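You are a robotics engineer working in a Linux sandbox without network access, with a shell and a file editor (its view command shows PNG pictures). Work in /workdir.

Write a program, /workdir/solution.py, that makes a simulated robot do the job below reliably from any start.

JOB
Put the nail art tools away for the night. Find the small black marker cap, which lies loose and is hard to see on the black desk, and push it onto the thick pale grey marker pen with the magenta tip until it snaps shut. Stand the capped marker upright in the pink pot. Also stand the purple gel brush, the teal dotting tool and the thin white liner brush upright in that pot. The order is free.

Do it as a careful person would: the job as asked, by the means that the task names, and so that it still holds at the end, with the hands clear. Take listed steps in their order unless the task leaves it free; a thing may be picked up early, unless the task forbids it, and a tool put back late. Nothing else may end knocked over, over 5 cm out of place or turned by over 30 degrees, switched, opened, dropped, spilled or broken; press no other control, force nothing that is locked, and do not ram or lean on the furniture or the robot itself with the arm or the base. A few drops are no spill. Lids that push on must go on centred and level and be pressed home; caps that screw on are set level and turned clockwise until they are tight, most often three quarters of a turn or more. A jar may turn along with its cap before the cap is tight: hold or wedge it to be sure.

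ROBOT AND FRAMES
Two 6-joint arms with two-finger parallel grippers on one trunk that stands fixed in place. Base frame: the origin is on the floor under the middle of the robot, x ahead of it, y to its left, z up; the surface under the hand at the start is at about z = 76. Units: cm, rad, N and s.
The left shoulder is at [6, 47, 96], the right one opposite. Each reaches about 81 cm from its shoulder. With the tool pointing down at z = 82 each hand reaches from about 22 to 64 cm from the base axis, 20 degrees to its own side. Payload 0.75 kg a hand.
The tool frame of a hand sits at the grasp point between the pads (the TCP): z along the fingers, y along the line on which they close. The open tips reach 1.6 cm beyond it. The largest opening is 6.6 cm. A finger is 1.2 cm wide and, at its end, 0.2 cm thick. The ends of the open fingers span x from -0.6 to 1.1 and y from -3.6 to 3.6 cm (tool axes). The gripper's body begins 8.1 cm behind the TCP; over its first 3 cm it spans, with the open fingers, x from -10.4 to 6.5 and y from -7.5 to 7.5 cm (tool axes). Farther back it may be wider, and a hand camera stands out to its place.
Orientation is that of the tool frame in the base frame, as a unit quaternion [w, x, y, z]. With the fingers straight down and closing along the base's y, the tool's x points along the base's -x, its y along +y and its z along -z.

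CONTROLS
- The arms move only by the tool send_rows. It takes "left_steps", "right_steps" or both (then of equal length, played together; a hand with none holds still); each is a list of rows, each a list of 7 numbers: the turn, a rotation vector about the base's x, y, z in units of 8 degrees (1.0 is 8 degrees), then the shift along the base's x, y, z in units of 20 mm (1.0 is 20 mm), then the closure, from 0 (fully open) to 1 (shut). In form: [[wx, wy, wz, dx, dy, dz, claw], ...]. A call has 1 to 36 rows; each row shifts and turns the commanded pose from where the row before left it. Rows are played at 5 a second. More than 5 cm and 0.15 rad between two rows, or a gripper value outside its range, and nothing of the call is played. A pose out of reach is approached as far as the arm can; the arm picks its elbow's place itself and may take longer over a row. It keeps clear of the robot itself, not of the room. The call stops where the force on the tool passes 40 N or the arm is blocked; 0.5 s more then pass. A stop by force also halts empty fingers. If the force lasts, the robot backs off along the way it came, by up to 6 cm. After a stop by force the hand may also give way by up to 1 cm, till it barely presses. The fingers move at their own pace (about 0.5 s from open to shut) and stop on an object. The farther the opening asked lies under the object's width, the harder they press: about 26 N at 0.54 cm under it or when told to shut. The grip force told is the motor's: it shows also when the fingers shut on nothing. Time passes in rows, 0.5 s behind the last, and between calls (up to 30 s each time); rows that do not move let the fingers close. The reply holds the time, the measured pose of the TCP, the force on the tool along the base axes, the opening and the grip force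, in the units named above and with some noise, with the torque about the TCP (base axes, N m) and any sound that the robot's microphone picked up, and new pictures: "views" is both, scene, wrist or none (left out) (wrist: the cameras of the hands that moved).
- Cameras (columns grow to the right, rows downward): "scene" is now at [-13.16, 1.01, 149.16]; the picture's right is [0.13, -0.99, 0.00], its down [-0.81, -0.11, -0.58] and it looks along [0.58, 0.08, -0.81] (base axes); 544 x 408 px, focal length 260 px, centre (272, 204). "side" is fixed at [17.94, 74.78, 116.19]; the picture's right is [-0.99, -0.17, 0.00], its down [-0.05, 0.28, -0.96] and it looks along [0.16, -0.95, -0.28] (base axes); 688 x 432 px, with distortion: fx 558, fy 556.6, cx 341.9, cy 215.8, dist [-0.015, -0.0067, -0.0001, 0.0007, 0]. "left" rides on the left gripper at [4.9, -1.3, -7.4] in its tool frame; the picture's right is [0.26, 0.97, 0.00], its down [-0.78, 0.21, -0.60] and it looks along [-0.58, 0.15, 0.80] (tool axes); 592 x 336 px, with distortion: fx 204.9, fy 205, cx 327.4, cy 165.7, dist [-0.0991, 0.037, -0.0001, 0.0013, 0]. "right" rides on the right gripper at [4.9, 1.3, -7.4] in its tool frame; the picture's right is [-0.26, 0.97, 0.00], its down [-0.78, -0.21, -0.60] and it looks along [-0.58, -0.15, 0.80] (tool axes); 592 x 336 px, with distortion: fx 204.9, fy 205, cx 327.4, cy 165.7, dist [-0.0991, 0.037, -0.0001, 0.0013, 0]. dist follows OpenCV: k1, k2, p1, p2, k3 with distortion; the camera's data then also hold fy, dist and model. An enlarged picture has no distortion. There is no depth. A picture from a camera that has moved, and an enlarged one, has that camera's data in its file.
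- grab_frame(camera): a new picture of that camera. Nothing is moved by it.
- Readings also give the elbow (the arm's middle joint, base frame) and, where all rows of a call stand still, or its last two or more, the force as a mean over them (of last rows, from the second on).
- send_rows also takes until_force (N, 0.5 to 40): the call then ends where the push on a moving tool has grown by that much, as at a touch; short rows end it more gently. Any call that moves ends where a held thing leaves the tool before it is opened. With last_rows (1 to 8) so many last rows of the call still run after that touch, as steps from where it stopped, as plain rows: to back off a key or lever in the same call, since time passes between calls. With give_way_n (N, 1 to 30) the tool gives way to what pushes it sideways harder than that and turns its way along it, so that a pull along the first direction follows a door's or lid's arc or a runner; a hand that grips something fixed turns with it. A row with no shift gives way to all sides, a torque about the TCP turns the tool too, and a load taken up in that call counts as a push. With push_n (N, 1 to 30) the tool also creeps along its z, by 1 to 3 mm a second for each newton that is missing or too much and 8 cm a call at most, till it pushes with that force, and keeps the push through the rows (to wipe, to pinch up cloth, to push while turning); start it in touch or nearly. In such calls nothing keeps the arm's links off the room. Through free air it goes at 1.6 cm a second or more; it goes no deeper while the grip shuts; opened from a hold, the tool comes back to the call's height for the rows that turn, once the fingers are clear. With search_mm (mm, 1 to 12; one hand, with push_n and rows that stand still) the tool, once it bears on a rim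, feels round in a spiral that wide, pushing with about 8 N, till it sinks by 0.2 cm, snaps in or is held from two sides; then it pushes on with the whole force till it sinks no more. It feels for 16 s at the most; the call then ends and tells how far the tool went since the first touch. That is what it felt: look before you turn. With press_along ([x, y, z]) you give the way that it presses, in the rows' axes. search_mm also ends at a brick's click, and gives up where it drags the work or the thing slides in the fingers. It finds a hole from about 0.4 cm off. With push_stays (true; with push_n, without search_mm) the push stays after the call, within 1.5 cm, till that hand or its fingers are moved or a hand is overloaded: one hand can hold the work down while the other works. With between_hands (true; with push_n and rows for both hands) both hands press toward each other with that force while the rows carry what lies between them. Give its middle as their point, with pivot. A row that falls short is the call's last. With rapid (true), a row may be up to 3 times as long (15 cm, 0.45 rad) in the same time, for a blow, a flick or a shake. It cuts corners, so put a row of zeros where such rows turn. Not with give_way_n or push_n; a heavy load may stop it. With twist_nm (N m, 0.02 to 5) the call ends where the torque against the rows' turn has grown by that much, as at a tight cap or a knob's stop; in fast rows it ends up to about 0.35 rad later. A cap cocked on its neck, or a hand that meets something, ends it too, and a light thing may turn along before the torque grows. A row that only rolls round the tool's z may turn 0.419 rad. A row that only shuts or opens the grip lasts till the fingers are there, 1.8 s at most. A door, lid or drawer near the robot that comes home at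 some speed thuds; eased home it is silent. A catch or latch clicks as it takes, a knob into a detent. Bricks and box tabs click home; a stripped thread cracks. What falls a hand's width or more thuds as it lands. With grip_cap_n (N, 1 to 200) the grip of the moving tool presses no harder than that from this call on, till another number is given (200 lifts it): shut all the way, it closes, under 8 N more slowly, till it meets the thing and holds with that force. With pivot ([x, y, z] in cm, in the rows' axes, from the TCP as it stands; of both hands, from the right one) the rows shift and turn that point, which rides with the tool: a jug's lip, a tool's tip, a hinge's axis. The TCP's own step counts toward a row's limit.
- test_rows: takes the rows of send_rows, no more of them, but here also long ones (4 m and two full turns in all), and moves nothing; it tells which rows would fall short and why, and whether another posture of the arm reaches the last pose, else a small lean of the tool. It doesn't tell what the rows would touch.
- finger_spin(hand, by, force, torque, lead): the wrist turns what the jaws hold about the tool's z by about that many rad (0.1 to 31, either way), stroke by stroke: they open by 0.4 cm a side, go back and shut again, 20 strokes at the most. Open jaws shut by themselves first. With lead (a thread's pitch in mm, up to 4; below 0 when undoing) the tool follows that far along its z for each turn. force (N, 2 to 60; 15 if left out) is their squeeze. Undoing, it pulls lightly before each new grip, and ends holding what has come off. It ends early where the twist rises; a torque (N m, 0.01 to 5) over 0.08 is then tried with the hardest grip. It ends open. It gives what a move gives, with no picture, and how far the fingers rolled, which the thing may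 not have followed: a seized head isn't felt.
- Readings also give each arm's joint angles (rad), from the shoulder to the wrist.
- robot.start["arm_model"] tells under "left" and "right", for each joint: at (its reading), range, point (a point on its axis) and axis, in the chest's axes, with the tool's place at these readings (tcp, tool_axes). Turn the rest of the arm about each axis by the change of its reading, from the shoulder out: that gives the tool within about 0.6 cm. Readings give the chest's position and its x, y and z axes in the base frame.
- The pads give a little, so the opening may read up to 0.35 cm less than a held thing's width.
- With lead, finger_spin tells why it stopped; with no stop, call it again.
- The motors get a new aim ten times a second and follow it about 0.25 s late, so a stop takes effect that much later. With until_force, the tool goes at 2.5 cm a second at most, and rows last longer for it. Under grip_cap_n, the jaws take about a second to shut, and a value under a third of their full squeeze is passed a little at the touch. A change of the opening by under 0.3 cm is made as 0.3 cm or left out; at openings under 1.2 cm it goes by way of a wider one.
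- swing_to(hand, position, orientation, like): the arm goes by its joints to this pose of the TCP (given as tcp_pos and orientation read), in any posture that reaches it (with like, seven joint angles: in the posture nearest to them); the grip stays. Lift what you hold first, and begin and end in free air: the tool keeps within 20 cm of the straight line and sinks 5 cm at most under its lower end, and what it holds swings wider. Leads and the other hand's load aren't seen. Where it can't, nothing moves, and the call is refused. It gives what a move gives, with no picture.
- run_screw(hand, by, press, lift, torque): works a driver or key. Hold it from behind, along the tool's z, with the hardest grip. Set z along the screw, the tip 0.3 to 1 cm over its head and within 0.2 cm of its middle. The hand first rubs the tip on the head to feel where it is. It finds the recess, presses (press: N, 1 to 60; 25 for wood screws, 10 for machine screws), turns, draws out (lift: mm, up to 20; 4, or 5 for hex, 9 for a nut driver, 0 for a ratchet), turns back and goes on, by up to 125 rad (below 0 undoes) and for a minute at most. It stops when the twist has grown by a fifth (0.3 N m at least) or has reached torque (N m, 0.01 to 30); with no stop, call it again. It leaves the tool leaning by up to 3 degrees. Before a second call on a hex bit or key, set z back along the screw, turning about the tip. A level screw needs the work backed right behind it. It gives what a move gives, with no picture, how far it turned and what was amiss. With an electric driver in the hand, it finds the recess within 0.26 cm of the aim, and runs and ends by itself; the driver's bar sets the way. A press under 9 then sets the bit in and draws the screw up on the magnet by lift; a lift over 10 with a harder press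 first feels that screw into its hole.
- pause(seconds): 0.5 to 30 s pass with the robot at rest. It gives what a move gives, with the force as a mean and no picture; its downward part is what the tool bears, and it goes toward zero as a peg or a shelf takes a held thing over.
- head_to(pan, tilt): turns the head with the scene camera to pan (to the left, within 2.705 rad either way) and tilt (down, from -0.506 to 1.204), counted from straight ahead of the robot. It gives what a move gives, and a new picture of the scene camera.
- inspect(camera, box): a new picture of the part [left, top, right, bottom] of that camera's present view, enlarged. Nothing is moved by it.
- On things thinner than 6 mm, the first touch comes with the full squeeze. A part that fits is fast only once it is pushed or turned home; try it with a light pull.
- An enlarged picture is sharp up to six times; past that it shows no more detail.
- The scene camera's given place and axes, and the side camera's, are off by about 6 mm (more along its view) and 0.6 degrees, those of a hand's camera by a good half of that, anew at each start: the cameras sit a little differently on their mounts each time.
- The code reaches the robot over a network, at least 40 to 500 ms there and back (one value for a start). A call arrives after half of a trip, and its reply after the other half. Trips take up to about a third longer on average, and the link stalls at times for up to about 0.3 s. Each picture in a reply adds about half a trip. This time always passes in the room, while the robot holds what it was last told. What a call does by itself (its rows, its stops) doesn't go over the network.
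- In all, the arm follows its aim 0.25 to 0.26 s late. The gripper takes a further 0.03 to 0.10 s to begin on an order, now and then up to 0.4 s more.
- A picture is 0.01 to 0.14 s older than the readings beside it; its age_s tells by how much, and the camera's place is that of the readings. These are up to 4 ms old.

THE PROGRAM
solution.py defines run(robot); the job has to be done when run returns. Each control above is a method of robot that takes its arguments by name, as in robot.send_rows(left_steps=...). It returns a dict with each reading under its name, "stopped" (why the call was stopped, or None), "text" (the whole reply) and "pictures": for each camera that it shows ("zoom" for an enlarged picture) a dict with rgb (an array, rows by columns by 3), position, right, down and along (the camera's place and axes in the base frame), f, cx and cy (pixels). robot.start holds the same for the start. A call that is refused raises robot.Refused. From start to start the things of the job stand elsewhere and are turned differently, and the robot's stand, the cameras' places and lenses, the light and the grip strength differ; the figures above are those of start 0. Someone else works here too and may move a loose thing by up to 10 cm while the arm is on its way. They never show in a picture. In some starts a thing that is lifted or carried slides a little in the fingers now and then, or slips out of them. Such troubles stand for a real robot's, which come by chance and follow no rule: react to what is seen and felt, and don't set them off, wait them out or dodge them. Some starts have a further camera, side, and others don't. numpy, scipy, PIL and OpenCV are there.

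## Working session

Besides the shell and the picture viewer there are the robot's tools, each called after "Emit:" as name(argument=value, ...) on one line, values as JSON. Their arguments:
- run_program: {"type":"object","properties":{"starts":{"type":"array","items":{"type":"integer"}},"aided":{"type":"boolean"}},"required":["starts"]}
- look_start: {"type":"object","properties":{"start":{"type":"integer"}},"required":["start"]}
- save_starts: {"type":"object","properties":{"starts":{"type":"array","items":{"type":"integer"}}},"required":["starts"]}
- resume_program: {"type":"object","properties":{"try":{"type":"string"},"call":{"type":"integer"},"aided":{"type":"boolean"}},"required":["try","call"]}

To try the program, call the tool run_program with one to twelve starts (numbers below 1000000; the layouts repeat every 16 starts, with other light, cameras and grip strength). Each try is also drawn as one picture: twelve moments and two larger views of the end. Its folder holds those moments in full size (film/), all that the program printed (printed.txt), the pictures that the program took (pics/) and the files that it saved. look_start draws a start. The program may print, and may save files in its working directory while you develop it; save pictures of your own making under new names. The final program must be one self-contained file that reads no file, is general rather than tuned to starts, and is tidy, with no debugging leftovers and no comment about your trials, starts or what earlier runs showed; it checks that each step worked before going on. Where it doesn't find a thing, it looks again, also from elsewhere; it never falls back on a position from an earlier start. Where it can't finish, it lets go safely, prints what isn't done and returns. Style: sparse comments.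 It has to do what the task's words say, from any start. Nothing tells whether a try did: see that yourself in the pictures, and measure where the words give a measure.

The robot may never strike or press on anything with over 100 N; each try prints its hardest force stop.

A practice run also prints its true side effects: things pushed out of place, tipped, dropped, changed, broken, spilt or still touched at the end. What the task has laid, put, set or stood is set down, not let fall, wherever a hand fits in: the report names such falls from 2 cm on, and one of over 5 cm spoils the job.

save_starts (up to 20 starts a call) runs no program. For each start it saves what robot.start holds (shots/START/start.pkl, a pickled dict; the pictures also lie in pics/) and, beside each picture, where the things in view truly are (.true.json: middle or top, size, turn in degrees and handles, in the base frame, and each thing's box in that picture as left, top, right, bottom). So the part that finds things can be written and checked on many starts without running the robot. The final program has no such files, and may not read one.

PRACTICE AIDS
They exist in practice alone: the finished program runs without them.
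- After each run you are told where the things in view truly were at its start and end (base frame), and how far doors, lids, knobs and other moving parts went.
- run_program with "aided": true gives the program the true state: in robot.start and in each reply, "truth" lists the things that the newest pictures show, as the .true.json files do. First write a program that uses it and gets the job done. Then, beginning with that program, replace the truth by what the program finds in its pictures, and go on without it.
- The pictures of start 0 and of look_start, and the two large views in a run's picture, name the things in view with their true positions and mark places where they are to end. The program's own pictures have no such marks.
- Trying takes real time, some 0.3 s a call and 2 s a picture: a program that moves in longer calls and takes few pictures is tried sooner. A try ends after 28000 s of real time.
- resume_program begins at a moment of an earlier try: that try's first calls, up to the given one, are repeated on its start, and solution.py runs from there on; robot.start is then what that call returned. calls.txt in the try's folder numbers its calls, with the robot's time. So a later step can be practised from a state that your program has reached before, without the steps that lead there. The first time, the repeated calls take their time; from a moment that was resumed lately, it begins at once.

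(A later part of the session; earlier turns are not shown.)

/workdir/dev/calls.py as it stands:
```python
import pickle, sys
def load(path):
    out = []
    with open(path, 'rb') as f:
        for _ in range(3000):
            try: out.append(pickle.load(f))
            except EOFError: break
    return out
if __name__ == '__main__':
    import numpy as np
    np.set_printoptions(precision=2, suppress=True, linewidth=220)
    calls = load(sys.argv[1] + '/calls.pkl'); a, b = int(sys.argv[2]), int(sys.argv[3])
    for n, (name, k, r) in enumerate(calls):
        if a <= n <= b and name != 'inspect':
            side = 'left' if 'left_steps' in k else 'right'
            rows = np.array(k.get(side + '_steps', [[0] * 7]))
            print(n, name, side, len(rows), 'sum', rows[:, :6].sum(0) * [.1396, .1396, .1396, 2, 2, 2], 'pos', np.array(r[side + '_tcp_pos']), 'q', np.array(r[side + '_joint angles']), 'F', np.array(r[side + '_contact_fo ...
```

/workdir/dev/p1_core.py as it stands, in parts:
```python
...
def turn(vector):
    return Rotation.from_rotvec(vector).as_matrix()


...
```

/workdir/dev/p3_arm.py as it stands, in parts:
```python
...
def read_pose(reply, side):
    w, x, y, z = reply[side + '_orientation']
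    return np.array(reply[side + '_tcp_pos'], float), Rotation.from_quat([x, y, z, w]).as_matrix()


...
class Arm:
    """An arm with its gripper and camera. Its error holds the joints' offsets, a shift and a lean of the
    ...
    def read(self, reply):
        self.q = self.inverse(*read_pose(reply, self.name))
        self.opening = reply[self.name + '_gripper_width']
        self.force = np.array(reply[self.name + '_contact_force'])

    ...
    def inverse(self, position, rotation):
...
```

```bash
cd /workdir && python3 - <<'EOF'
import sys; sys.path.insert(0,'dev')
from calls import load
import numpy as np
np.set_printoptions(precision=2, suppress=True, linewidth=220)
G={};exec(''.join(open(f'/workdir/dev/{p}.py').read() for p in('p1_core','p2_vision','p3_arm')),G);globals().update({k:v for k,v in G.items() if k[0]!='_'})
c=load('runs/009_start0/calls.pkl')
for n in (16,18,20): print(n, c[n][2]['text'][:1500]); print()
st=c[0][2]
import cv2
for p in st['pictures'].values(): p['rgb']=cv2.imdecode(p['rgb'],1)
a=Arm('left',st)
p,R=read_pose(st,'left')
for n in range(1,21):
    if 'left_steps' in c[n][1]:
        for r in np.array(c[n][1]['left_steps']):
            p=p+2*r[3:6];R=turn(r[:3]*np.radians(8))@R
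            if n in (18,): print('   ',a.inverse(p,R))
        print(n,a.inverse(p,R), a.inverse(*read_pose(c[n][2],'left')), c[n][2]['left_joint angles'])
print(st['arm_model']['left'])
EOF
```

```text
16 time: 40.3
left_tcp_pos: [52.14, 38.41, 98.1]
left_orientation: [0.016, 0.557, 0.538, 0.633]
left_contact_force: [-1.1, -2.4, 4.9]
left_mean force: [0.88, -2.45, 5.04]
left_torque: [0.09, 0.02, 0.33]
left_gripper_width: 6.6
left_grasp_force: 0.0
left_joint angles: [0.602, 0.358, 0.0, 1.939, -1.567, 1.271, -0.075]
left_elbow: [19.2, 37.9, 121.99]
right_tcp_pos: [30.92, -33.14, 101.51]
right_orientation: [0.1, -0.536, 0.835, 0.076]
right_contact_force: [4.7, 2.6, -1.3]
right_mean force: [3.75, 1.62, -0.2]
right_torque: [-0.03, 0.05, 0.02]
right_gripper_width: 6.6
right_grasp_force: 0.1
right_joint angles: [0.377, -0.346, 0.0, 2.096, 0.199, 1.227, -0.817]
right_elbow: [1.8, -48.69, 126.2]
left joints allow a turn about the tool's z of: [2.967, -3.142]
chest position: [0.0, -0.0, 96.01]
chest axes: [[1.0, 0.0, 0.0], [0.0, 1.0, 0.0], [0.0, 0.0, 1.0]]
head pan, tilt: [0.0, 0.929]

18 time: 45.2
left_tcp_pos: [43.94, -4.12, 111.61]
left_orientation: [0.434, 0.464, -0.168, 0.753]
left_contact_force: [-9.3, 13.7, 2.7]
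left_torque: [-0.11, 0.04, 0.06]
left_gripper_width: 6.6
left_grasp_force: 0.1
left_joint angles: [0.955, 0.581, 0.0, 1.571, -3.06, 1.122, 0.096]
left_elbow: [18.41, 29.52, 117.81]
left hand out of reach, approached as far as the arm can: row 17 (row 17: joint 4 at its end (1 is at the shoulder); short by 1.8 cm and 0.087 rad)
right_tcp_pos: [30.9, -33.13, 101.55]
right_orientation: [0.101, -0.536, 0.835, 0.076]
right_contact_force: [3.7, 0.3, -0.6]
right_torque: [-0.02, 0.04, -0.03]
right_gripper_width: 6.6
right_grasp_force: 0.1
right_joint angles: [0.377, -0.347, 0.0, 2.098, 0.199, 1.227, -0.817]
right_elbow: [1.69, -48.71, 126.21]
left joints allow a turn about the tool's z of: [3.142, -2.967]
chest position: [0.0, -0.0, 96.01]
chest axes: [[1.0, 0.0, 0.0], [0.0, 1.0, 0.0], [0.0, 0.0, 1.0]]
head pan, tilt: [0.0, 0.929]

20 time: 51.8
left_tcp_pos: [39.95, 50.25, 144.99]
left_orientation: [0.562, 0.022, 0.794, 0.232]
left_contact_force: [1.7, -2.4, -8.4]
left_torque: [0.12, -0.33, -0.02]
left_gripper_width: 6.6
left_grasp_force: 0.1
left_joint angles: [0.223, -0.264, 0.0, 0.923, -0.593, 1.281, -0.056]
left_elbow: [3.99, 47.5, 126.48]
right_tcp_pos: [30.9, -33.13, 101.58]
right_orientation: [0.101, -0.536, 0.835, 0.076]
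right_contact_force: [2.8, 0.6, 0.3]
right_torque: [-0.04, 0.02, -0.02]
right_gripper_width: 6.6
right_grasp_force: 0.1
right_joint angles: [0.377, -0.347, 0.0, 2.098, 0.199, 1.227, -0.817]
right_elbow: [1.69, -48.71, 126.21]
left joints allow a turn about the tool's z of: [2.967, -2.967]
chest position: [0.0, -0.0, 96.01]
chest axes: [[1.0, 0.0, 0.0], [0.0, 1.0, 0.0], [0.0, 0.0, 1.0]]
head pan, tilt: [0.0, 0.929]

1 [ 0.39 -0.36  2.12  0.18  1.2  -0.81] [ 0.38 -0.34  2.09  0.19  1.23 -0.81] [0.382, -0.34, 0.0, 2.091, 0.194, 1.234, -0.813]
5 [ 1.    0.5   1.23 -0.14  1.36  2.53] [ 1.01  0.5   1.23 -0.16  1.38  2.53] [1.009, 0.499, 0.0, 1.23, -0.157, 1.375, 2.531]
7 [0.27 0.79 1.21 0.87 1.5  2.49] [0.27 0.79 1.2  0.85 1.52 2.51] [0.274, 0.789, 0.0, 1.203, 0.848, 1.517, 2.512]
9 [0.24 0.36 2.36 1.83 0.95 1.45] [0.24 0.35 2.35 1.78 0.92 1.52] [0.239, 0.351, 0.0, 2.353, 1.782, 0.918, 1.517]
11 [ 1.17  0.1   2.27 -0.55  0.95 -0.1 ] [0.69 0.12 2.32 0.59 0.93 0.83] [0.695, 0.124, 0.0, 2.316, 0.588, 0.935, 0.831]
12 [ 1.44  0.14  2.27 -1.23  0.94 -0.58] [ 1.26  0.38  1.69 -0.22  1.45  0.79] [1.255, 0.38, 0.0, 1.688, -0.215, 1.454, 0.784]
14 [ 0.94 -0.2   2.5  -0.99  0.33 -1.88] [ 1.21  0.32  1.88 -0.54  1.46  0.15] [1.211, 0.325, 0.0, 1.881, -0.534, 1.461, 0.148]
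16 [0.14 0.08 1.97 0.08 0.18 2.09] [ 0.6   0.36  1.94 -1.57  1.27 -0.07] [0.602, 0.358, 0.0, 1.939, -1.567, 1.271, -0.075]
    [0.18 0.11 1.92 0.13 0.2  1.96]
    [0.22 0.13 1.87 0.18 0.21 1.84]
    [0.27 0.15 1.82 0.23 0.23 1.71]
    [0.31 0.17 1.77 0.28 0.25 1.59]
    [0.35 0.19 1.72 0.32 0.27 1.47]
    [0.39 0.21 1.67 0.37 0.28 1.35]
    [0.43 0.23 1.63 0.42 0.3  1.24]
    [0.47 0.24 1.58 0.46 0.31 1.12]
    [0.51 0.26 1.54 0.5  0.33 1.01]
    [0.55 0.28 1.49 0.55 0.34 0.9 ]
    [0.58 0.3  1.45 0.59 0.36 0.79]
    [0.62 0.32 1.41 0.64 0.37 0.69]
    [0.66 0.34 1.37 0.68 0.39 0.58]
    [0.69 0.35 1.33 0.72 0.4  0.48]
    [0.73 0.37 1.28 0.76 0.41 0.37]
    [0.76 0.39 1.24 0.8  0.43 0.27]
    [0.8  0.4  1.2  0.84 0.44 0.17]
    [0.84 0.42 1.16 0.88 0.46 0.06]
    [ 0.87  0.44  1.12  0.92  0.47 -0.04]
    [ 0.88  0.44  1.1   0.94  0.48 -0.07]
    [ 0.88  0.44  1.1   0.94  0.48 -0.07]
    [ 0.88  0.44  1.1   0.94  0.48 -0.07]
    [ 0.88  0.44  1.1   0.94  0.48 -0.07]
18 [ 0.88  0.44  1.1   0.94  0.48 -0.07] [ 0.96  0.58  1.57 -3.06  1.12  0.1 ] [0.955, 0.581, 0.0, 1.571, -3.06, 1.122, 0.096]
20 [ 0.31 -0.53  1.66 -2.12  0.55 -0.96] [ 0.22 -0.26  0.92 -0.59  1.28 -0.06] [0.223, -0.264, 0.0, 0.923, -0.593, 1.281, -0.056]
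{'at': [0.89117, 0.22148, 0.0, 1.41197, -0.00017, 1.5214, 0.88977], 'range': [[-3.05433, 3.05433], [-1.81514, 1.22173], [0.0, 0.0], [0.03491, 3.10669], [-3.05433, 3.05433], [-1.8326, 2.19911], [-3.05433, 3.05433]], 'point': [[6.0, 47.0, -4.8], [6.0, 47.0, 0.0], [6.0, 47.0, 0.0], [13.79, 37.36, 27.96], [26.34, 21.83, 26.71], [32.61, 14.07, 26.08], [32.53, 14.18, 15.61]], 'axis': [[0.0, 0.0, -1.0], [0.7778, 0.6286, 0.0], [0.0, 0.0, 0.0], [0.7778, 0.6286, 0.0], [-0.6273, 0.7762, 0.0625], [0.7778, 0.6285, 0.0002], [0.0081, -0.0103, 0.9999]], 'slides': [False, False, False, False, False, False, False], 'tcp': [32.46, 14.28, 6.11], 'tool_axes': [[-1.0, 0.0005, 0.0073], [0.0006, 0.9999, 0.0103], [-0.0073, 0.0103, -0.9999]]}
```

```bash
cd /workdir && python3 - <<'EOF'
import sys; sys.path.insert(0,'dev')
from calls import load
import glob
for d in sorted(glob.glob('runs/00[789]_start*/calls.pkl')):
    c=load(d)
    for n,(name,k,r) in enumerate(c):
        for l in r['text'].splitlines():
            if not l.split(':')[0].startswith(('time','left_','right_','chest','head pan','left joints allow','right joints allow')) and name=='send_rows': print(d[5:16],n,l[:300], '| stopped:', r['stopped'])
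EOF
python3 dev/calls.py runs/009_start11 0 400 | cut -c1-200 | sed -n 1,140p
```

```text
009_start0/ 11 left hand out of reach, approached as far as the arm can: row 19 (row 19: the arm would meet the robot's body; short by 0.5 cm and 0.105 rad) | stopped: None
009_start0/ 18 left hand out of reach, approached as far as the arm can: row 17 (row 17: joint 4 at its end (1 is at the shoulder); short by 1.8 cm and 0.087 rad) | stopped: None
009_start0/ 143 left hand out of reach, approached as far as the arm can: row 5 (row 5: joint 5 at its end (1 is at the shoulder); short by 1.1 cm and 0.122 rad) | stopped: None
009_start0/ 144 left hand out of reach, approached as far as the arm can: row 1 (row 1: joint 5 at its end (1 is at the shoulder); short by 2.3 cm and 0.122 rad) | stopped: None
009_start0/ 147 left hand out of reach, approached as far as the arm can: row 7 (row 7: joint 5 at its end (1 is at the shoulder); short by 1.8 cm and 0.087 rad) | stopped: None
009_start0/ 148 left hand out of reach, approached as far as the arm can: row 1 (row 1: joint 5 at its end (1 is at the shoulder); short by 2.2 cm and 0.122 rad) | stopped: None
009_start0/ 151 left hand out of reach, approached as far as the arm can: row 9 (row 9: the arm would meet the robot's body; short by 0.7 cm and 0.017 rad) | stopped: None
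009_start0/ 152 left hand out of reach, approached as far as the arm can: row 15 (row 15: the arm would meet the robot's body; short by 0.4 cm and 0.0 rad) | stopped: None
009_start0/ 156 left hand out of reach, approached as far as the arm can: row 5 (row 5: the arm would meet the robot's body; short by 0.6 cm and 0.017 rad) | stopped: None
009_start0/ 159 left hand out of reach, approached as far as the arm can: row 2 (row 2: the arm would meet the robot's body; short by 0.7 cm and 0.122 rad) | stopped: None
009_start0/ 160 left hand out of reach, approached as far as the arm can: row 1 (row 1: the arm would meet the robot's body; short by 2.5 cm and 0.052 rad) | stopped: None
009_start0/ 162 left hand out of reach, approached as far as the arm can: row 4 (row 4: joint 5 at its end (1 is at the shoulder); short by 0.8 cm and 0.017 rad) | stopped: None
009_start0/ 163 left hand out of reach, approached as far as the arm can: row 11 (row 11: the arm would meet the robot's body; short by 0.4 cm and 0.087 rad) | stopped: None
009_start0/ 164 left hand out of reach, approached as far as the arm can: row 1 (row 1: the arm would meet the robot's body; short by 2.8 cm and 0.07 rad) | stopped: None
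009_start0/ 167 left hand out of reach, approached as far as the arm can: row 10 (row 10: joint 5 at its end (1 is at the shoulder); short by 1.5 cm and 0.07 rad) | stopped: None
009_start0/ 168 left hand out of reach, approached as far as the arm can: row 1 (row 1: joint 5 at its end (1 is at the shoulder); short by 2.4 cm and 0.122 rad) | stopped: None
009_start0/ 171 left hand out of reach, approached as far as the arm can: row 9 (row 9: joint 5 at its end (1 is at the shoulder); short by 2.7 cm and 0.087 rad) | stopped: None
009_start0/ 172 left hand out of reach, approached as far as the arm can: row 2 (row 2: joint 5 at its end (1 is at the shoulder); short by 2.4 cm and 0.122 rad) | stopped: None
009_start0/ 175 left hand out of reach, approached as far as the arm can: row 16 (row 16: joint 6 at its end (1 is at the shoulder); short by 1.1 cm and 0.052 rad) | stopped: None
009_start0/ 176 left hand out of reach, approached as far as the arm can: row 23 (row 23: joint 5 at its end (1 is at the shoulder); short by 1.1 cm and 0.122 rad) | stopped: None
009_start0/ 177 left hand out of reach, approached as far as the arm can: row 1 (row 1: joint 5 at its end (1 is at the shoulder); short by 0.9 cm and 0.122 rad) | stopped: None
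009_start0/ 180 left hand out of reach, approached as far as the arm can: row 14 (row 14: joint 4 at its end (1 is at the shoulder); short by 1.8 cm and 0.122 rad) | stopped: None
009_start0/ 181 left hand out of reach, approached as far as the arm can: row 1 (row 1: joint 4 at its end (1 is at the shoulder); short by 1.9 cm and 0.07 rad) | stopped: None
009_start0/ 183 left hand out of reach, approached as far as the arm can: row 10 (row 10: the arm is stretched; short by 0.7 cm and 0.017 rad) | stopped: None
009_start0/ 184 left hand out of reach, approached as far as the arm can: row 11 (row 11: the arm can't take that pose from this posture; short by 2.2 cm and 0.105 rad) | stopped: None
009_start0/ 185 left hand out of reach, approached as far as the arm can: row 1 (row 1: the arm can't take that pose from this posture; short by 0.6 cm and 0.105 rad) | stopped: None
009_start0/ 186 left hand out of reach, approached as far as the arm can: row 13 (row 13: the arm is stretched; short by 1.2 cm and 0.122 rad) | stopped: None
009_start0/ 187 left hand out of reach, approached as far as the arm can: row 1 (row 1: the arm is stretched; short by 1.7 cm and 0.105 rad) | stopped: None
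009_start11 108 stops so far: 1, the hardest at 40 N | stopped: stopped in row 4 (right hand): the force on the tool passed its limit at 40 N (the readings are from after the stop); the commanded pose is now the measured one
009_start11 108 stopped in row 4 (right hand): the force on the tool passed its limit at 40 N (the readings are from after the stop); the commanded pose is now the measured one | stopped: stopped in row 4 (right hand): the force on the tool passed its limit at 40 N (the readings are from after the stop); the commanded pose is now the measured one
009_start11 109 stops so far: 1, the hardest at 40 N | stopped: None
009_start11 110 stops so far: 1, the hardest at 40 N | stopped: None
009_start11 111 stops so far: 1, the hardest at 40 N | stopped: None
009_start11 112 stops so far: 1, the hardest at 40 N | stopped: None
009_start11 113 stops so far: 1, the hardest at 40 N | stopped: None
009_start11 114 stops so far: 1, the hardest at 40 N | stopped: None
009_start11 115 stops so far: 1, the hardest at 40 N | stopped: None
009_start11 116 stops so far: 1, the hardest at 40 N | stopped: None
009_start11 117 stops so far: 1, the hardest at 40 N | stopped: None
009_start11 118 stops so far: 1, the hardest at 40 N | stopped: None
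009_start11 119 stops so far: 1, the hardest at 40 N | stopped: None
009_start11 120 stops so far: 1, the hardest at 40 N | stopped: None
009_start11 121 stops so far: 1, the hardest at 40 N | stopped: None
009_start11 122 stops so far: 1, the hardest at 40 N | stopped: None
009_start11 123 stops so far: 1, the hardest at 40 N | stopped: None
009_start11 124 stops so far: 1, the hardest at 40 N | stopped: None
009_start11 125 stops so far: 1, the hardest at 40 N | stopped: None
009_start11 126 stops so far: 1, the hardest at 40 N | stopped: None
009_start11 127 stops so far: 1, the hardest at 40 N | stopped: None
009_start11 128 stops so far: 1, the hardest at 40 N | stopped: None
009_start11 129 stops so far: 1, the hardest at 40 N | stopped: None
009_start11 130 stops so far: 1, the hardest at 40 N | stopped: None
009_start11 131 stops so far: 1, the hardest at 40 N | stopped: None
009_start11 132 stops so far: 1, the hardest at 40 N | stopped: None
009_start11 133 stops so far: 1, the hardest at 40 N | stopped: None
009_start11 134 stops so far: 1, the hardest at 40 N | stopped: None
009_start11 135 stops so far: 1, the hardest at 40 N | stopped: None
009_start11 136 stops so far: 1, the hardest at 40 N | stopped: None
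009_start11 137 stops so far: 1, the hardest at 40 N | stopped: None
009_start11 138 stops so far: 1, the hardest at 40 N | stopped: None
009_start11 139 stops so far: 1, the hardest at 40 N | stopped: None
009_start11 140 stops so far: 1, the hardest at 40 N | stopped: None
009_start11 143 stops so far: 1, the hardest at 40 N | stopped: None
009_start11 144 stops so far: 1, the hardest at 40 N | stopped: None
009_start11 145 stops so far: 1, the hardest at 40 N | stopped: None
009_start11 146 stops so far: 1, the hardest at 40 N | stopped: None
009_start11 147 stops so far: 1, the hardest at 40 N | stopped: None
009_start11 148 stops so far: 1, the hardest at 40 N | stopped: None
009_start11 149 stops so far: 1, the hardest at 40 N | stopped: None
009_start11 150 stops so far: 1, the hardest at 40 N | stopped: None
009_start11 151 stops so far: 1, the hardest at 40 N | stopped: None
009_start11 155 stops so far: 1, the hardest at 40 N | stopped: None
009_start11 156 stops so far: 1, the hardest at 40 N | stopped: None
009_start11 157 stops so far: 1, the hardest at 40 N | stopped: None
009_start11 158 stops so far: 1, the hardest at 40 N | stopped: None
009_start11 159 stops so far: 1, the hardest at 40 N | stopped: None
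009_start11 160 stops so far: 1, the hardest at 40 N | stopped: None
009_start11 161 stops so far: 1, the hardest at 40 N | stopped: None
009_start11 163 stops so far: 1, the hardest at 40 N | stopped: None
009_start11 164 stops so far: 1, the hardest at 40 N | stopped: None
009_start11 165 stops so far: 1, the hardest at 40 N | stopped: None
009_start11 167 stops so far: 1, the hardest at 40 N | stopped: None
009_start11 168 stops so far: 1, the hardest at 40 N | stopped: None
009_start11 170 stops so far: 1, the hardest at 40 N | stopped: None
009_start11 171 stops so far: 1, the hardest at 40 N | stopped: None
009_start11 172 stops so far: 1, the hardest at 40 N | stopped: None
009_start11 173 stops so far: 1, the hardest at 40 N | stopped: None
009_start11 177 stops so far: 1, the hardest at 40 N | stopped: None
009_start11 178 stops so far: 1, the hardest at 40 N | stopped: None
009_start11 179 stops so far: 1, the hardest at 40 N | stopped: None
009_start11 183 stops so far: 1, the hardest at 40 N | stopped: None
009_start11 184 stops so far: 1, the hardest at 40 N | stopped: None
009_start11 185 stops so far: 1, the hardest at 40 N | stopped: None
009_start11 187 stops so far: 1, the hardest at 40 N | stopped: None
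009_start11 188 stops so far: 1, the hardest at 40 N | stopped: None
009_start11 192 stops so far: 1, the hardest at 40 N | stopped: None
009_start11 193 stops so far: 1, the hardest at 40 N | stopped: None
009_start11 194 stops so far: 1, the hardest at 40 N | stopped: None
009_start11 195 stops so far: 1, the hardest at 40 N | stopped: None
009_start11 196 stops so far: 1, the hardest at 40 N | stopped: None
009_start11 197 stops so far: 1, the hardest at 40 N | stopped: None
009_start11 198 stops so far: 1, the hardest at 40 N | stopped: None
009_start11 199 stops so far: 1, the hardest at 40 N | stopped: None
009_start11 205 stops so far: 1, the hardest at 40 N | stopped: None
009_start11 207 stops so far: 1, the hardest at 40 N | stopped: None
009_start11 209 stops so far: 1, the hardest at 40 N | stopped: None
009_start11 210 stops so far: 1, the hardest at 40 N | stopped: None
009_start11 212 stops so far: 1, the hardest at 40 N | stopped: None
009_start11 214 stops so far: 1, the hardest at 40 N | stopped: None
009_start11 215 stops so far: 1, the hardest at 40 N | stopped: None
009_start11 217 stops so far: 1, the hardest at 40 N | stopped: None
009_start11 218 stops so far: 1, the hardest at 40 N | stopped: None
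009_start11 220 stops so far: 1, the hardest at 40 N | stopped: None
009_start11 221 stops so far: 1, the hardest at 40 N | stopped: None
009_start11 223 stops so far: 1, the hardest at 40 N | stopped: None
009_start11 225 stops so far: 1, the hardest at 40 N | stopped: None
009_start11 226 stops so far: 1, the hardest at 40 N | stopped: None
009_start11 228 stops so far: 1, the hardest at 40 N | stopped: None
009_start11 230 stops so far: 1, the hardest at 40 N | stopped: None
009_start11 231 stops so far: 1, the hardest at 40 N | stopped: None
009_start11 233 stops so far: 1, the hardest at 40 N | stopped: None
009_start11 235 right hand out of reach, approached as far as the arm can: row 11 (row 11: the arm would meet the robot's body; short by 0.3 cm and 0.105 rad) | stopped: None
009_start11 235 stops so far: 1, the hardest at 40 N | stopped: None
009_start11 236 stops so far: 1, the hardest at 40 N | stopped: None
009_start11 238 right hand out of reach, approached as far as the arm can: row 21 (row 21: the arm would meet the robot's body; short by 1.8 cm and 0.035 rad) | stopped: None
009_start11 238 stops so far: 1, the hardest at 40 N | stopped: None
009_start11 240 stops so far: 1, the hardest at 40 N | stopped: None
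009_start11 241 stops so far: 1, the hardest at 40 N | stopped: None
009_start11 242 stops so far: 1, the hardest at 40 N | stopped: None
009_start11 244 stops so far: 1, the hardest at 40 N | stopped: None
009_start11 245 stops so far: 1, the hardest at 40 N | stopped: None
009_start11 246 stops so far: 1, the hardest at 40 N | stopped: None
009_start11 247 stops so far: 1, the hardest at 40 N | stopped: None
009_start11 249 stops so far: 1, the hardest at 40 N | stopped: None
009_start11 250 stops so far: 1, the hardest at 40 N | stopped: None
009_start11 251 stops so far: 1, the hardest at 40 N | stopped: None
009_start11 253 stops so far: 1, the hardest at 40 N | stopped: None
009_start11 254 stops so far: 1, the hardest at 40 N | stopped: None
009_start11 255 stops so far: 1, the hardest at 40 N | stopped: None
009_start11 257 stops so far: 1, the hardest at 40 N | stopped: None
009_start11 258 stops so far: 1, the hardest at 40 N | stopped: None
009_start11 259 stops so far: 1, the hardest at 40 N | stopped: None
009_start11 261 stops so far: 1, the hardest at 40 N | stopped: None
009_start11 262 right hand out of reach, approached as far as the arm can: row 3 (row 3: joint 5 at its end (1 is at the shoulder); short by 1.0 cm and 0.035 rad) | stopped: None
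009_start11 262 stops so far: 1, the hardest at 40 N | stopped: None
009_start11 263 right hand out of reach, approached as far as the arm can: row 1 (row 1: joint 5 at its end (1 is at the shoulder); short by 1.5 cm and 0.122 rad) | stopped: None
009_start11 263 stops so far: 1, the hardest at 40 N | stopped: None
009_start11 265 stops so far: 1, the hardest at 40 N | stopped: None
009_start11 266 right hand out of reach, approached as far as the arm can: row 3 (row 3: joint 5 at its end (1 is at the shoulder); short by 2.3 cm and 0.14 rad) | stopped: None
009_start11 266 stops so far: 1, the hardest at 40 N | stopped: None
009_start11 267 right hand out of reach, approached as far as the arm can: row 2 (row 2: joint 5 at its end (1 is at the shoulder); short by 0.7 cm and 0.07 rad) | stopped: None
009_start11 267 stops so far: 1, the hardest at 40 N | stopped: None
009_start11 269 right hand out of reach, approached as far as the arm can: row 1 (row 1: joint 5 at its end (1 is at the shoulder); short by 2.6 cm and 0.052 rad) | stopped: None
009_start11 269 stops so far: 1, the hardest at 40 N | stopped: None
009_start11 271 right hand out of reach, approached as far as the arm can: row 1 (row 1: joint 5 at its end (1 is at the shoulder); short by 2.4 cm and 0.105 rad) | stopped: None
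009_start11 271 stops so far: 1, the hardest at 40 N | stopped: None
< truncated lines 157-358 >
...4 92.33] q [ 0.81  0.48  0.    1.4   0.34  1.03 -0.84] F [-13. -14.  -2.] 1.09 None
79 send_rows right 2 sum [ 0.05 -0.04  0.01 -0.13  0.47  2.63] pos [38.11 -4.72 92.72] q [ 0.81  0.48  0.    1.4   0.36  1.03 -0.86] F [ 3.  2. -8.] 1.09 None
80 send_rows right 6 sum [-0.03  0.02 -0.    0.08 -0.18 -4.42] pos [38.21 -4.45 91.13] q [ 0.81  0.49  0.    1.43  0.37  0.96 -0.88] F [2. 3. 6.] 1.09 None
81 send_rows right 2 sum [-0.01  0.01 -0.01  0.22 -0.45 -0.47] pos [38.3  -4.79 90.65] q [ 0.81  0.49  0.    1.44  0.37  0.96 -0.89] F [1. 2. 6.] 1.09 None
82 send_rows right 2 sum [ 0.01 -0.01  0.01 -0.34  0.3   1.03] pos [38.06 -4.64 90.6 ] q [ 0.81  0.49  0.    1.44  0.37  0.96 -0.88] F [8. 7. 2.] 1.09 None
84 send_rows right 3 sum [-0.01  0.01 -0.    0.08 -0.2  -1.46] pos [38.04 -4.79 90.01] q [ 0.81  0.5   0.    1.46  0.37  0.94 -0.89] F [-6. -5.  2.] 1.09 None
85 send_rows right 2 sum [ 0.02 -0.02  0.    0.16  0.34  1.51] pos [38.07 -4.82 90.05] q [ 0.81  0.5   0.    1.46  0.37  0.94 -0.89] F [-6. -7. -6.] 1.09 None
86 send_rows right 2 sum [ 0.   -0.   -0.    0.08  0.08  0.1 ] pos [38.14 -4.67 90.31] q [ 0.81  0.5   0.    1.45  0.37  0.95 -0.88] F [-7. -9. -4.] 1.09 None
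87 send_rows right 2 sum [-0.01  0.01  0.   -0.24 -0.26 -0.45] pos [38.16 -4.65 90.35] q [ 0.81  0.5   0.    1.45  0.37  0.95 -0.88] F [8. 7. 2.] 1.09 None
88 send_rows right 2 sum [-0.    0.   -0.   -0.06 -0.03 -0.07] pos [38.07 -4.72 90.25] q [ 0.81  0.5   0.    1.45  0.37  0.95 -0.88] F [8. 8. 1.] 1.09 None
89 send_rows right 2 sum [-0.01  0.01  0.    0.04  0.04 -0.91] pos [38.07 -4.76 90.13] q [ 0.81  0.5   0.    1.45  0.37  0.95 -0.88] F [-5. -6.  3.] 1.09 None
90 send_rows right 6 sum [-0.    0.    0.   -0.09 -0.1  -1.41] pos [38.21 -4.64 89.41] q [ 0.81  0.5   0.    1.47  0.38  0.91 -0.9 ] F [ 5.  2. 11.] 1.09 None
91 send_rows right 4 sum [-0.    0.    0.   -0.06 -0.05 -0.3 ] pos [38.21 -4.54 89.37] q [ 0.81  0.5   0.    1.47  0.38  0.9  -0.91] F [-1.  0.  9.] 0.99 None
92 send_rows right 4 sum [ 0.   -0.    0.   -0.06 -0.1  -0.3 ] pos [38.18 -4.51 89.35] q [ 0.81  0.5   0.    1.47  0.39  0.9  -0.91] F [ 9.  8. 16.] 0.99 None
93 send_rows right 4 sum [-0.   -0.   -0.   -0.05 -0.12 -0.3 ] pos [38.17 -4.49 89.34] q [ 0.81  0.5   0.    1.48  0.39  0.89 -0.91] F [ 8.  9. 17.] 0.99 None
94 send_rows right 4 sum [-0.    0.   -0.   -0.04 -0.13 -0.3 ] pos [38.17 -4.5  89.34] q [ 0.81  0.5   0.    1.49  0.4   0.88 -0.92] F [ 9. 10. 19.] 0.99 None
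95 send_rows right 4 sum [ 0.   -0.   -0.   -0.04 -0.12 -0.3 ] pos [38.19 -4.49 89.32] q [ 0.81  0.5   0.    1.49  0.4   0.87 -0.93] F [ 8.  8. 21.] 0.99 None
96 send_rows right 4 sum [ 0.   -0.   -0.   -0.05 -0.13 -0.3 ] pos [38.19 -4.51 89.31] q [ 0.81  0.49  0.    1.5   0.41  0.86 -0.93] F [ 8. 10. 23.] 0.99 None
97 send_rows right 4 sum [ 0.    0.   -0.   -0.04 -0.12 -0.3 ] pos [38.19 -4.52 89.3 ] q [ 0.81  0.49  0.    1.51  0.41  0.85 -0.94] F [10. 10. 25.] 0.99 None
98 send_rows right 4 sum [ 0.    0.   -0.   -0.04 -0.11 -0.3 ] pos [38.16 -4.51 89.21] q [ 0.81  0.49  0.    1.51  0.42  0.84 -0.95] F [10. 11. 25.] 0.99 None
99 send_rows right 4 sum [-0.    0.    0.   -0.03 -0.12 -0.3 ] pos [38.08 -4.58 88.96] q [ 0.81  0.49  0.    1.52  0.42  0.83 -0.96] F [ 9. 11. 24.] 0.99 None
100 send_rows right 3 sum [ 0.   -0.   -0.    0.02 -0.08 -0.3 ] pos [38.09 -4.69 88.77] q [ 0.81  0.49  0.    1.53  0.43  0.82 -0.96] F [ 7.  9. 25.] 0.99 None
101 send_rows right 3 sum [ 0.    0.   -0.    0.01 -0.03 -0.3 ] pos [38.13 -4.67 88.71] q [ 0.81  0.49  0.    1.54  0.43  0.81 -0.97] F [ 6.  9. 26.] 0.99 None
102 send_rows right 3 sum [-0.   -0.   -0.   -0.01 -0.04 -0.3 ] pos [38.15 -4.65 88.68] q [ 0.81  0.49  0.    1.54  0.43  0.81 -0.97] F [ 3.  6. 28.] 0.99 None
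103 send_rows right 3 sum [ 0.    0.    0.   -0.02 -0.05 -0.3 ] pos [38.16 -4.66 88.56] q [ 0.81  0.49  0.    1.54  0.44  0.81 -0.98] F [ 3.  6. 27.] 0.99 None
104 send_rows right 3 sum [ 0.   -0.    0.   -0.02 -0.04 -0.3 ] pos [38.14 -4.67 88.39] q [ 0.81  0.49  0.    1.55  0.44  0.8  -0.98] F [ 2.  6. 28.] 0.99 None
105 send_rows right 3 sum [-0.   -0.    0.   -0.01 -0.04 -0.3 ] pos [38.16 -4.68 88.18] q [ 0.81  0.49  0.    1.55  0.44  0.79 -0.99] F [ 2.  2. 29.] 0.99 None
106 send_rows right 3 sum [ 0.    0.   -0.   -0.02 -0.04 -0.3 ] pos [38.19 -4.66 88.17] q [ 0.81  0.49  0.    1.55  0.45  0.78 -0.99] F [-0.  1. 32.] 0.99 None
107 send_rows right 3 sum [-0.    0.    0.   -0.03 -0.05 -0.3 ] pos [38.31 -4.61 88.15] q [ 0.81  0.49  0.    1.56  0.45  0.77 -1.  ] F [ 3.  4. 34.] 0.99 None
108 send_rows right 4 sum [-0.   -0.    0.   -0.09 -0.07 -0.3 ] pos [38.41 -4.54 88.18] q [ 0.8   0.49  0.    1.56  0.46  0.76 -1.  ] F [-1. -3.  2.] 0.99 stopped in row 4 (right hand): the force on t
109 send_rows right 2 sum [0. 0. 0. 0. 0. 0.] pos [38.41 -4.54 88.2 ] q [ 0.8   0.49  0.    1.56  0.46  0.76 -1.  ] F [-0. -1.  1.] 0.99 None
110 send_rows right 5 sum [ 0.    0.    0.   -0.03  0.04  0.04] pos [38.46 -4.55 88.22] q [ 0.8   0.49  0.    1.56  0.46  0.76 -1.  ] F [ 0. -1. -1.] 2.37 None
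111 send_rows right 2 sum [-0.09  0.07  0.01 -0.5  -0.11 -0.34] pos [37.95 -4.71 88.48] q [ 0.81  0.52  0.    1.47  0.38  0.91 -0.9 ] F [-13. -15.  -0.] 2.37 None
112 send_rows right 2 sum [ 0.03 -0.03 -0.01  0.54 -0.15  1.9 ] pos [38.33 -4.92 88.55] q [ 0.8   0.52  0.    1.47  0.39  0.91 -0.91] F [ 2.  4. -7.] 2.37 None
113 send_rows right 2 sum [-0.   -0.    0.01 -0.47  0.27  0.01] pos [38.1  -4.75 88.54] q [ 0.81  0.52  0.    1.47  0.38  0.91 -0.9 ] F [12. 11. -5.] 2.37 None
114 send_rows right 5 sum [-0.01  0.02 -0.    0.02 -0.16 -1.03] pos [38.2  -4.78 88.59] q [ 0.81  0.52  0.    1.47  0.38  0.91 -0.91] F [2. 1. 0.] 0.99 None
115 send_rows right 5 sum [ 0.02 -0.02  0.    0.01  0.27  1.62] pos [38.11 -4.81 88.64] q [ 0.81  0.52  0.    1.47  0.37  0.92 -0.89] F [ 5.  3. -7.] 0.99 None
116 send_rows right 3 sum [ 0.   -0.   -0.   -0.02  0.03 -0.3 ] pos [38.06 -4.75 88.7 ] q [ 0.81  0.52  0.    1.47  0.38  0.92 -0.9 ] F [10.  7. -4.] 0.99 None
117 send_rows right 3 sum [-0.   -0.    0.    0.01  0.   -0.3 ] pos [38.18 -4.63 88.79] q [ 0.81  0.52  0.    1.47  0.38  0.91 -0.9 ] F [13. 11. -1.] 0.99 None
118 send_rows right 4 sum [-0.   -0.    0.   -0.05 -0.06 -0.3 ] pos [38.22 -4.6  88.78] q [ 0.81  0.52  0.    1.47  0.38  0.9  -0.91] F [13. 12. -1.] 0.99 None
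119 send_rows right 4 sum [ 0.    0.    0.   -0.07 -0.08 -0.3 ] pos [38.25 -4.68 88.67] q [ 0.81  0.52  0.    1.48  0.38  0.89 -0.91] F [13. 11.  1.] 0.99 None
120 send_rows right 4 sum [-0.    0.    0.   -0.08 -0.04 -0.3 ] pos [38.24 -4.7  88.55] q [ 0.81  0.51  0.    1.48  0.38  0.88 -0.91] F [13. 10.  1.] 0.99 None
121 send_rows right 4 sum [-0.   -0.    0.   -0.08 -0.03 -0.3 ] pos [38.22 -4.72 88.54] q [ 0.81  0.51  0.    1.49  0.39  0.87 -0.92] F [13.  9.  5.] 0.99 None
122 send_rows right 4 sum [ 0.   -0.   -0.   -0.07 -0.02 -0.3 ] pos [38.23 -4.7  88.53] q [ 0.81  0.51  0.    1.5   0.39  0.87 -0.92] F [12. 10.  6.] 0.99 None
123 send_rows right 4 sum [ 0.    0.   -0.   -0.07 -0.03 -0.3 ] pos [38.28 -4.66 88.52] q [ 0.81  0.51  0.    1.5   0.39  0.85 -0.93] F [12.  9.  7.] 0.99 None
124 send_rows right 4 sum [-0.    0.    0.   -0.09 -0.05 -0.3 ] pos [38.28 -4.66 88.52] q [ 0.81  0.5   0.    1.51  0.4   0.85 -0.93] F [12.  8.  9.] 0.99 None
125 send_rows right 4 sum [-0.    0.   -0.   -0.09 -0.05 -0.3 ] pos [38.27 -4.66 88.51] q [ 0.81  0.5   0.    1.52  0.4   0.83 -0.93] F [14.  9. 11.] 0.99 None
126 send_rows right 4 sum [ 0.   -0.   -0.   -0.08 -0.05 -0.3 ] pos [38.26 -4.66 88.51] q [ 0.81  0.5   0.    1.52  0.41  0.83 -0.94] F [12.  6. 12.] 0.99 None
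127 send_rows right 4 sum [ 0.   -0.   -0.   -0.08 -0.05 -0.3 ] pos [38.26 -4.66 88.5 ] q [ 0.81  0.49  0.    1.53  0.41  0.81 -0.94] F [13.  7. 14.] 0.99 None
128 send_rows right 4 sum [-0.    0.   -0.   -0.07 -0.05 -0.3 ] pos [38.26 -4.65 88.5 ] q [ 0.81  0.49  0.    1.54  0.41  0.81 -0.95] F [12.  6. 15.] 0.99 None
129 send_rows right 4 sum [ 0.    0.   -0.   -0.07 -0.05 -0.3 ] pos [38.27 -4.66 88.5 ] q [ 0.81  0.49  0.    1.54  0.42  0.79 -0.95] F [12.  6. 17.] 0.99 None
130 send_rows right 4 sum [ 0.    0.   -0.   -0.08 -0.05 -0.3 ] pos [38.28 -4.68 88.39] q [ 0.81  0.49  0.    1.55  0.42  0.78 -0.96] F [10.  3. 18.] 0.99 None
131 send_rows right 4 sum [ 0.    0.    0.   -0.08 -0.04 -0.3 ] pos [38.28 -4.67 88.37] q [ 0.81  0.48  0.    1.56  0.43  0.78 -0.96] F [12.  5. 20.] 0.99 None
132 send_rows right 4 sum [ 0.   -0.   -0.   -0.08 -0.05 -0.3 ] pos [38.29 -4.67 88.33] q [ 0.81  0.48  0.    1.56  0.43  0.77 -0.97] F [10.  4. 20.] 0.99 None
133 send_rows right 4 sum [ 0.   -0.    0.   -0.08 -0.05 -0.3 ] pos [38.34 -4.64 88.19] q [ 0.81  0.48  0.    1.57  0.44  0.76 -0.97] F [13.  5. 22.] 0.99 None
134 send_rows right 4 sum [ 0.   -0.   -0.   -0.11 -0.06 -0.3 ] pos [38.39 -4.6  88.17] q [ 0.81  0.48  0.    1.57  0.44  0.74 -0.98] F [13.  4. 26.] 0.99 None
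135 send_rows right 4 sum [-0.   -0.    0.   -0.13 -0.08 -0.3 ] pos [38.35 -4.62 88.16] q [ 0.81  0.48  0.    1.58  0.45  0.73 -0.99] F [15.  9. 28.] 0.99 None
136 send_rows right 4 sum [-0.    0.   -0.   -0.11 -0.07 -0.3 ] pos [38.34 -4.63 88.16] q [ 0.81  0.47  0.    1.59  0.45  0.72 -0.99] F [15.  8. 28.] 0.99 None
137 send_rows right 4 sum [ 0.    0.   -0.   -0.1  -0.07 -0.3 ] pos [38.37 -4.6  88.14] q [ 0.81  0.47  0.    1.59  0.46  0.71 -1.  ] F [14.  4. 32.] 0.99 None
138 send_rows right 4 sum [-0.   -0.   -0.   -0.11 -0.08 -0.3 ] pos [38.35 -4.57 88.15] q [ 0.81  0.47  0.    1.6   0.47  0.7  -1.  ] F [15.  7. 33.] 0.99 None
139 send_rows right 4 sum [ 0.  -0.  -0.  -0.1 -0.1 -0.3] pos [38.34 -4.57 88.15] q [ 0.81  0.47  0.    1.61  0.47  0.69 -1.01] F [16.  6. 36.] 0.99 None
140 send_rows right 3 sum [ 0.09 -0.08 -0.03  2.11  1.06  5.33] pos [38.35 -4.58 88.18] q [ 0.81  0.47  0.    1.61  0.47  0.69 -1.  ] F [ 1.  0. -1.] 0.99 None
143 send_rows right 5 sum [ 0.01 -0.01 -0.    0.19  0.05  3.2 ] pos [38.19 -4.57 90.  ] q [ 0.81  0.44  0.    1.58  0.44  0.75 -0.96] F [ -0.   1. -10.] 0.99 None
144 send_rows right 6 sum [ -0.12   0.11   0.02  -2.84  -4.6  -10.29] pos [35.54 -8.54 82.52] q [ 0.79  0.49  0.    1.77  0.51  0.66 -1.09] F [3. 2. 6.] 0.99 None
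145 send_rows right 9 sum [-0.01  0.   -0.    0.06 -0.24 -4.38] pos [35.73 -8.94 78.07] q [ 0.78  0.58  0.    1.78  0.59  0.57 -1.19] F [2. 3. 7.] 0.99 None
146 send_rows right 2 sum [ 0.   -0.01  0.01 -0.09  0.63  0.26] pos [35.72 -8.93 78.07] q [ 0.79  0.58  0.    1.78  0.58  0.57 -1.18] F [ -9. -12.   5.] 0.99 None
147 send_rows right 5 sum [ 0.01 -0.01 -0.    0.28 -0.03  0.82] pos [35.71 -8.9  78.08] q [ 0.79  0.58  0.    1.78  0.57  0.57 -1.18] F [-3. -3. -2.] 2.18 None
148 send_rows right 12 sum [ 0.01 -0.01  0.    0.04 -2.38  6.35] pos [ 35.75 -10.98  83.71] q [ 0.75  0.43  0.    1.82  0.5   0.68 -1.12] F [11. 12. -8.] 2.18 None
149 send_rows right 12 sum [ -0.17   0.    -0.37  -5.03 -22.14  16.91] pos [ 31.14 -32.77 101.89] q [ 0.4  -0.35  0.    2.09  0.18  1.21 -0.81] F [13.  7.  3.] 2.18 None
150 send_rows right 5 sum [-0.    0.01  0.    0.21  0.2  -0.39] pos [ 31.12 -32.8  101.88] q [ 0.4  -0.35  0.    2.09  0.18  1.21 -0.81] F [-2. -3. -1.] 6.59 None
151 send_rows left 7 sum [-0.02 -0.02  0.01  0.39 -0.11  5.45] pos [38.38 -2.8  88.51] q [0.77 0.64 0.   1.65 1.74 0.73 0.92] F [ 5. -5. -9.] 1.06 None
155 send_rows left 23 sum [ 0.94 -1.46 -1.3  -6.25 -0.09 -9.08] pos [32.57 -3.09 82.  ] q [ 1.23  0.84  0.    1.13 -0.48  1.1   1.38] F [ 2. -6.  5.] 1.06 None
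156 send_rows left 2 sum [-0.04 -0.03  0.01 -0.14 -1.01  0.44] pos [32.33 -3.8  82.06] q [ 1.24  0.84  0.    1.13 -0.51  1.08  1.42] F [ 0. -3.  4.] 1.06 None
157 send_rows left 10 sum [ 0.01  0.    0.    0.1   0.4  -4.23] pos [32.31 -3.63 78.23] q [ 1.24  0.89  0.    1.17 -0.54  1.    1.48] F [ 1. -5.  4.] 1.06 None
158 send_rows left 5 sum [-0.02 -0.01 -0.    0.13 -0.4   1.21] pos [32.33 -3.6  78.2 ] q [ 1.24  0.9   0.    1.17 -0.53  1.    1.48] F [-6. 13. -1.] 2.18 None
159 send_rows left 11 sum [-0.01 -0.   -0.   -2.88 -0.07  6.35] pos [29.76 -3.71 83.3 ] q [ 1.29  0.79  0.    1.19 -0.51  1.1   1.46] F [  6. -15.  -6.] 2.18 None
160 send_rows left 17 sum [ 0.04  0.32 -1.08  1.62 37.26 17.35] pos [ 31.62  32.84 102.74] q [ 0.38 -0.31  0.    2.02  0.19  1.29 -0.8 ] F [12. -6.  1.] 2.18 None
161 send_rows left 5 sum [ 0.01  0.01 -0.    0.22 -0.18 -0.43] pos [ 31.58  32.88 102.73] q [ 0.38 -0.31  0.    2.02  0.19  1.29 -0.8 ] F [ 3. -0.  4.] 6.59 None
163 send_rows left 5 sum [-0.    0.   -0.   -0.04  0.04 -0.01] pos [ 31.55  32.91 102.59] q [ 0.38 -0.31  0.    2.03  0.19  1.29 -0.8 ] F [ 2. -3.  4.] 6.59 None
164 send_rows left 16 sum [ -0.15  -0.24   1.05  -0.41 -36.82 -17.03] pos [31.07 -3.3  85.13] q [ 1.23  0.68  0.    1.32 -0.45  0.92  1.4 ] F [-6. 18.  3.] 6.59 None
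165 send_rows left 2 sum [ 0.02 -0.01  0.07  1.52  0.07  0.74] pos [32.43 -3.55 85.96] q [ 1.22  0.71  0.    1.24 -0.47  1.    1.43] F [-8. 19.  1.] 6.59 None
167 send_rows left 5 sum [-0.02 -0.01 -0.01 -0.12 -0.24  1.04] pos [32.53 -3.63 86.1 ] q [ 1.22  0.71  0.    1.23 -0.47  1.01  1.43] F [ 3. -8. -0.] 2.59 None
168 send_rows left 9 sum [ 0.02  0.02  0.    0.02  0.56 -7.81] pos [32.49 -3.42 79.57] q [ 1.22  0.81  0.    1.28 -0.51  0.87  1.5 ] F [-0. -4.  5.] 2.59 None
170 send_rows left 4 sum [-0.   -0.   -0.01 -0.4  -0.48 -1.43] pos [32.23 -3.41 77.91] q [ 1.22  0.84  0.    1.27 -0.52  0.86  1.51] F [-7. 18.  6.] 2.62 None
171 send_rows left 5 sum [-0.01 -0.    0.    0.21 -0.04  1.02] pos [32.23 -3.48 77.93] q [ 1.22  0.84  0.    1.27 -0.52  0.86  1.51] F [-1.  4. -0.] 1.09 None
172 send_rows left 7 sum [-0.02 -0.01 -0.    0.08 -0.38  5.35] pos [32.24 -3.61 81.64] q [ 1.23  0.79  0.    1.24 -0.48  0.94  1.46] F [ 1. -1. -9.] 1.09 None
173 send_rows left 23 sum [-0.85  1.42  1.24  9.64  5.25  3.45] pos [41.88  0.75 87.88] q [0.66 0.66 0.   1.62 1.61 0.81 0.99] F [-0. -1.  5.] 1.09 None
177 send_rows left 3 sum [-0.02 -0.03 -0.02  0.    0.31 -2.19] pos [42.11  1.13 85.73] q [0.65 0.71 0.   1.63 1.68 0.83 0.86] F [ 2. -2.  4.] 1.09 None
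178 send_rows left 4 sum [ 0.   -0.   -0.01 -0.2  -0.44 -0.68] pos [41.75  1.01 84.77] q [0.66 0.73 0.   1.63 1.69 0.83 0.84] F [-10.   9.   6.] 1.09 None
179 send_rows left 2 sum [ 0.   -0.    0.01  0.44  0.27  0.01] pos [42.05  1.07 84.8 ] q [0.65 0.73 0.   1.62 1.7  0.83 0.84] F [-7.  5.  5.] 1.09 None
183 send_rows right 5 sum [-0.01  0.   -0.   -0.02  0.02 -0.08] pos [ 31.16 -32.73 101.8 ] q [ 0.4  -0.35  0.    2.09  0.18  1.21 -0.81] F [3. 0. 4.] 6.59 None
184 send_rows right 12 sum [  0.17   0.04   0.53   4.33  23.65 -16.48] pos [35.11 -9.58 85.02] q [ 0.76  0.45  0.    1.72  0.49  0.83 -1.22] F [-10. -10.   4.] 6.59 None
185 send_rows right 3 sum [ 0.05 -0.04  0.    0.88  0.81  3.13] pos [35.77 -8.73 86.12] q [ 0.76  0.45  0.    1.68  0.49  0.84 -1.22] F [ -0.   0. -10.] 6.59 None
187 send_rows right 12 sum [ -0.18  -0.01  -0.55  -5.26 -24.77  14.12] pos [ 31.33 -32.76 102.18] q [ 0.4  -0.35  0.    2.08  0.18  1.21 -0.8 ] F [13.  6.  2.] 6.59 None
```

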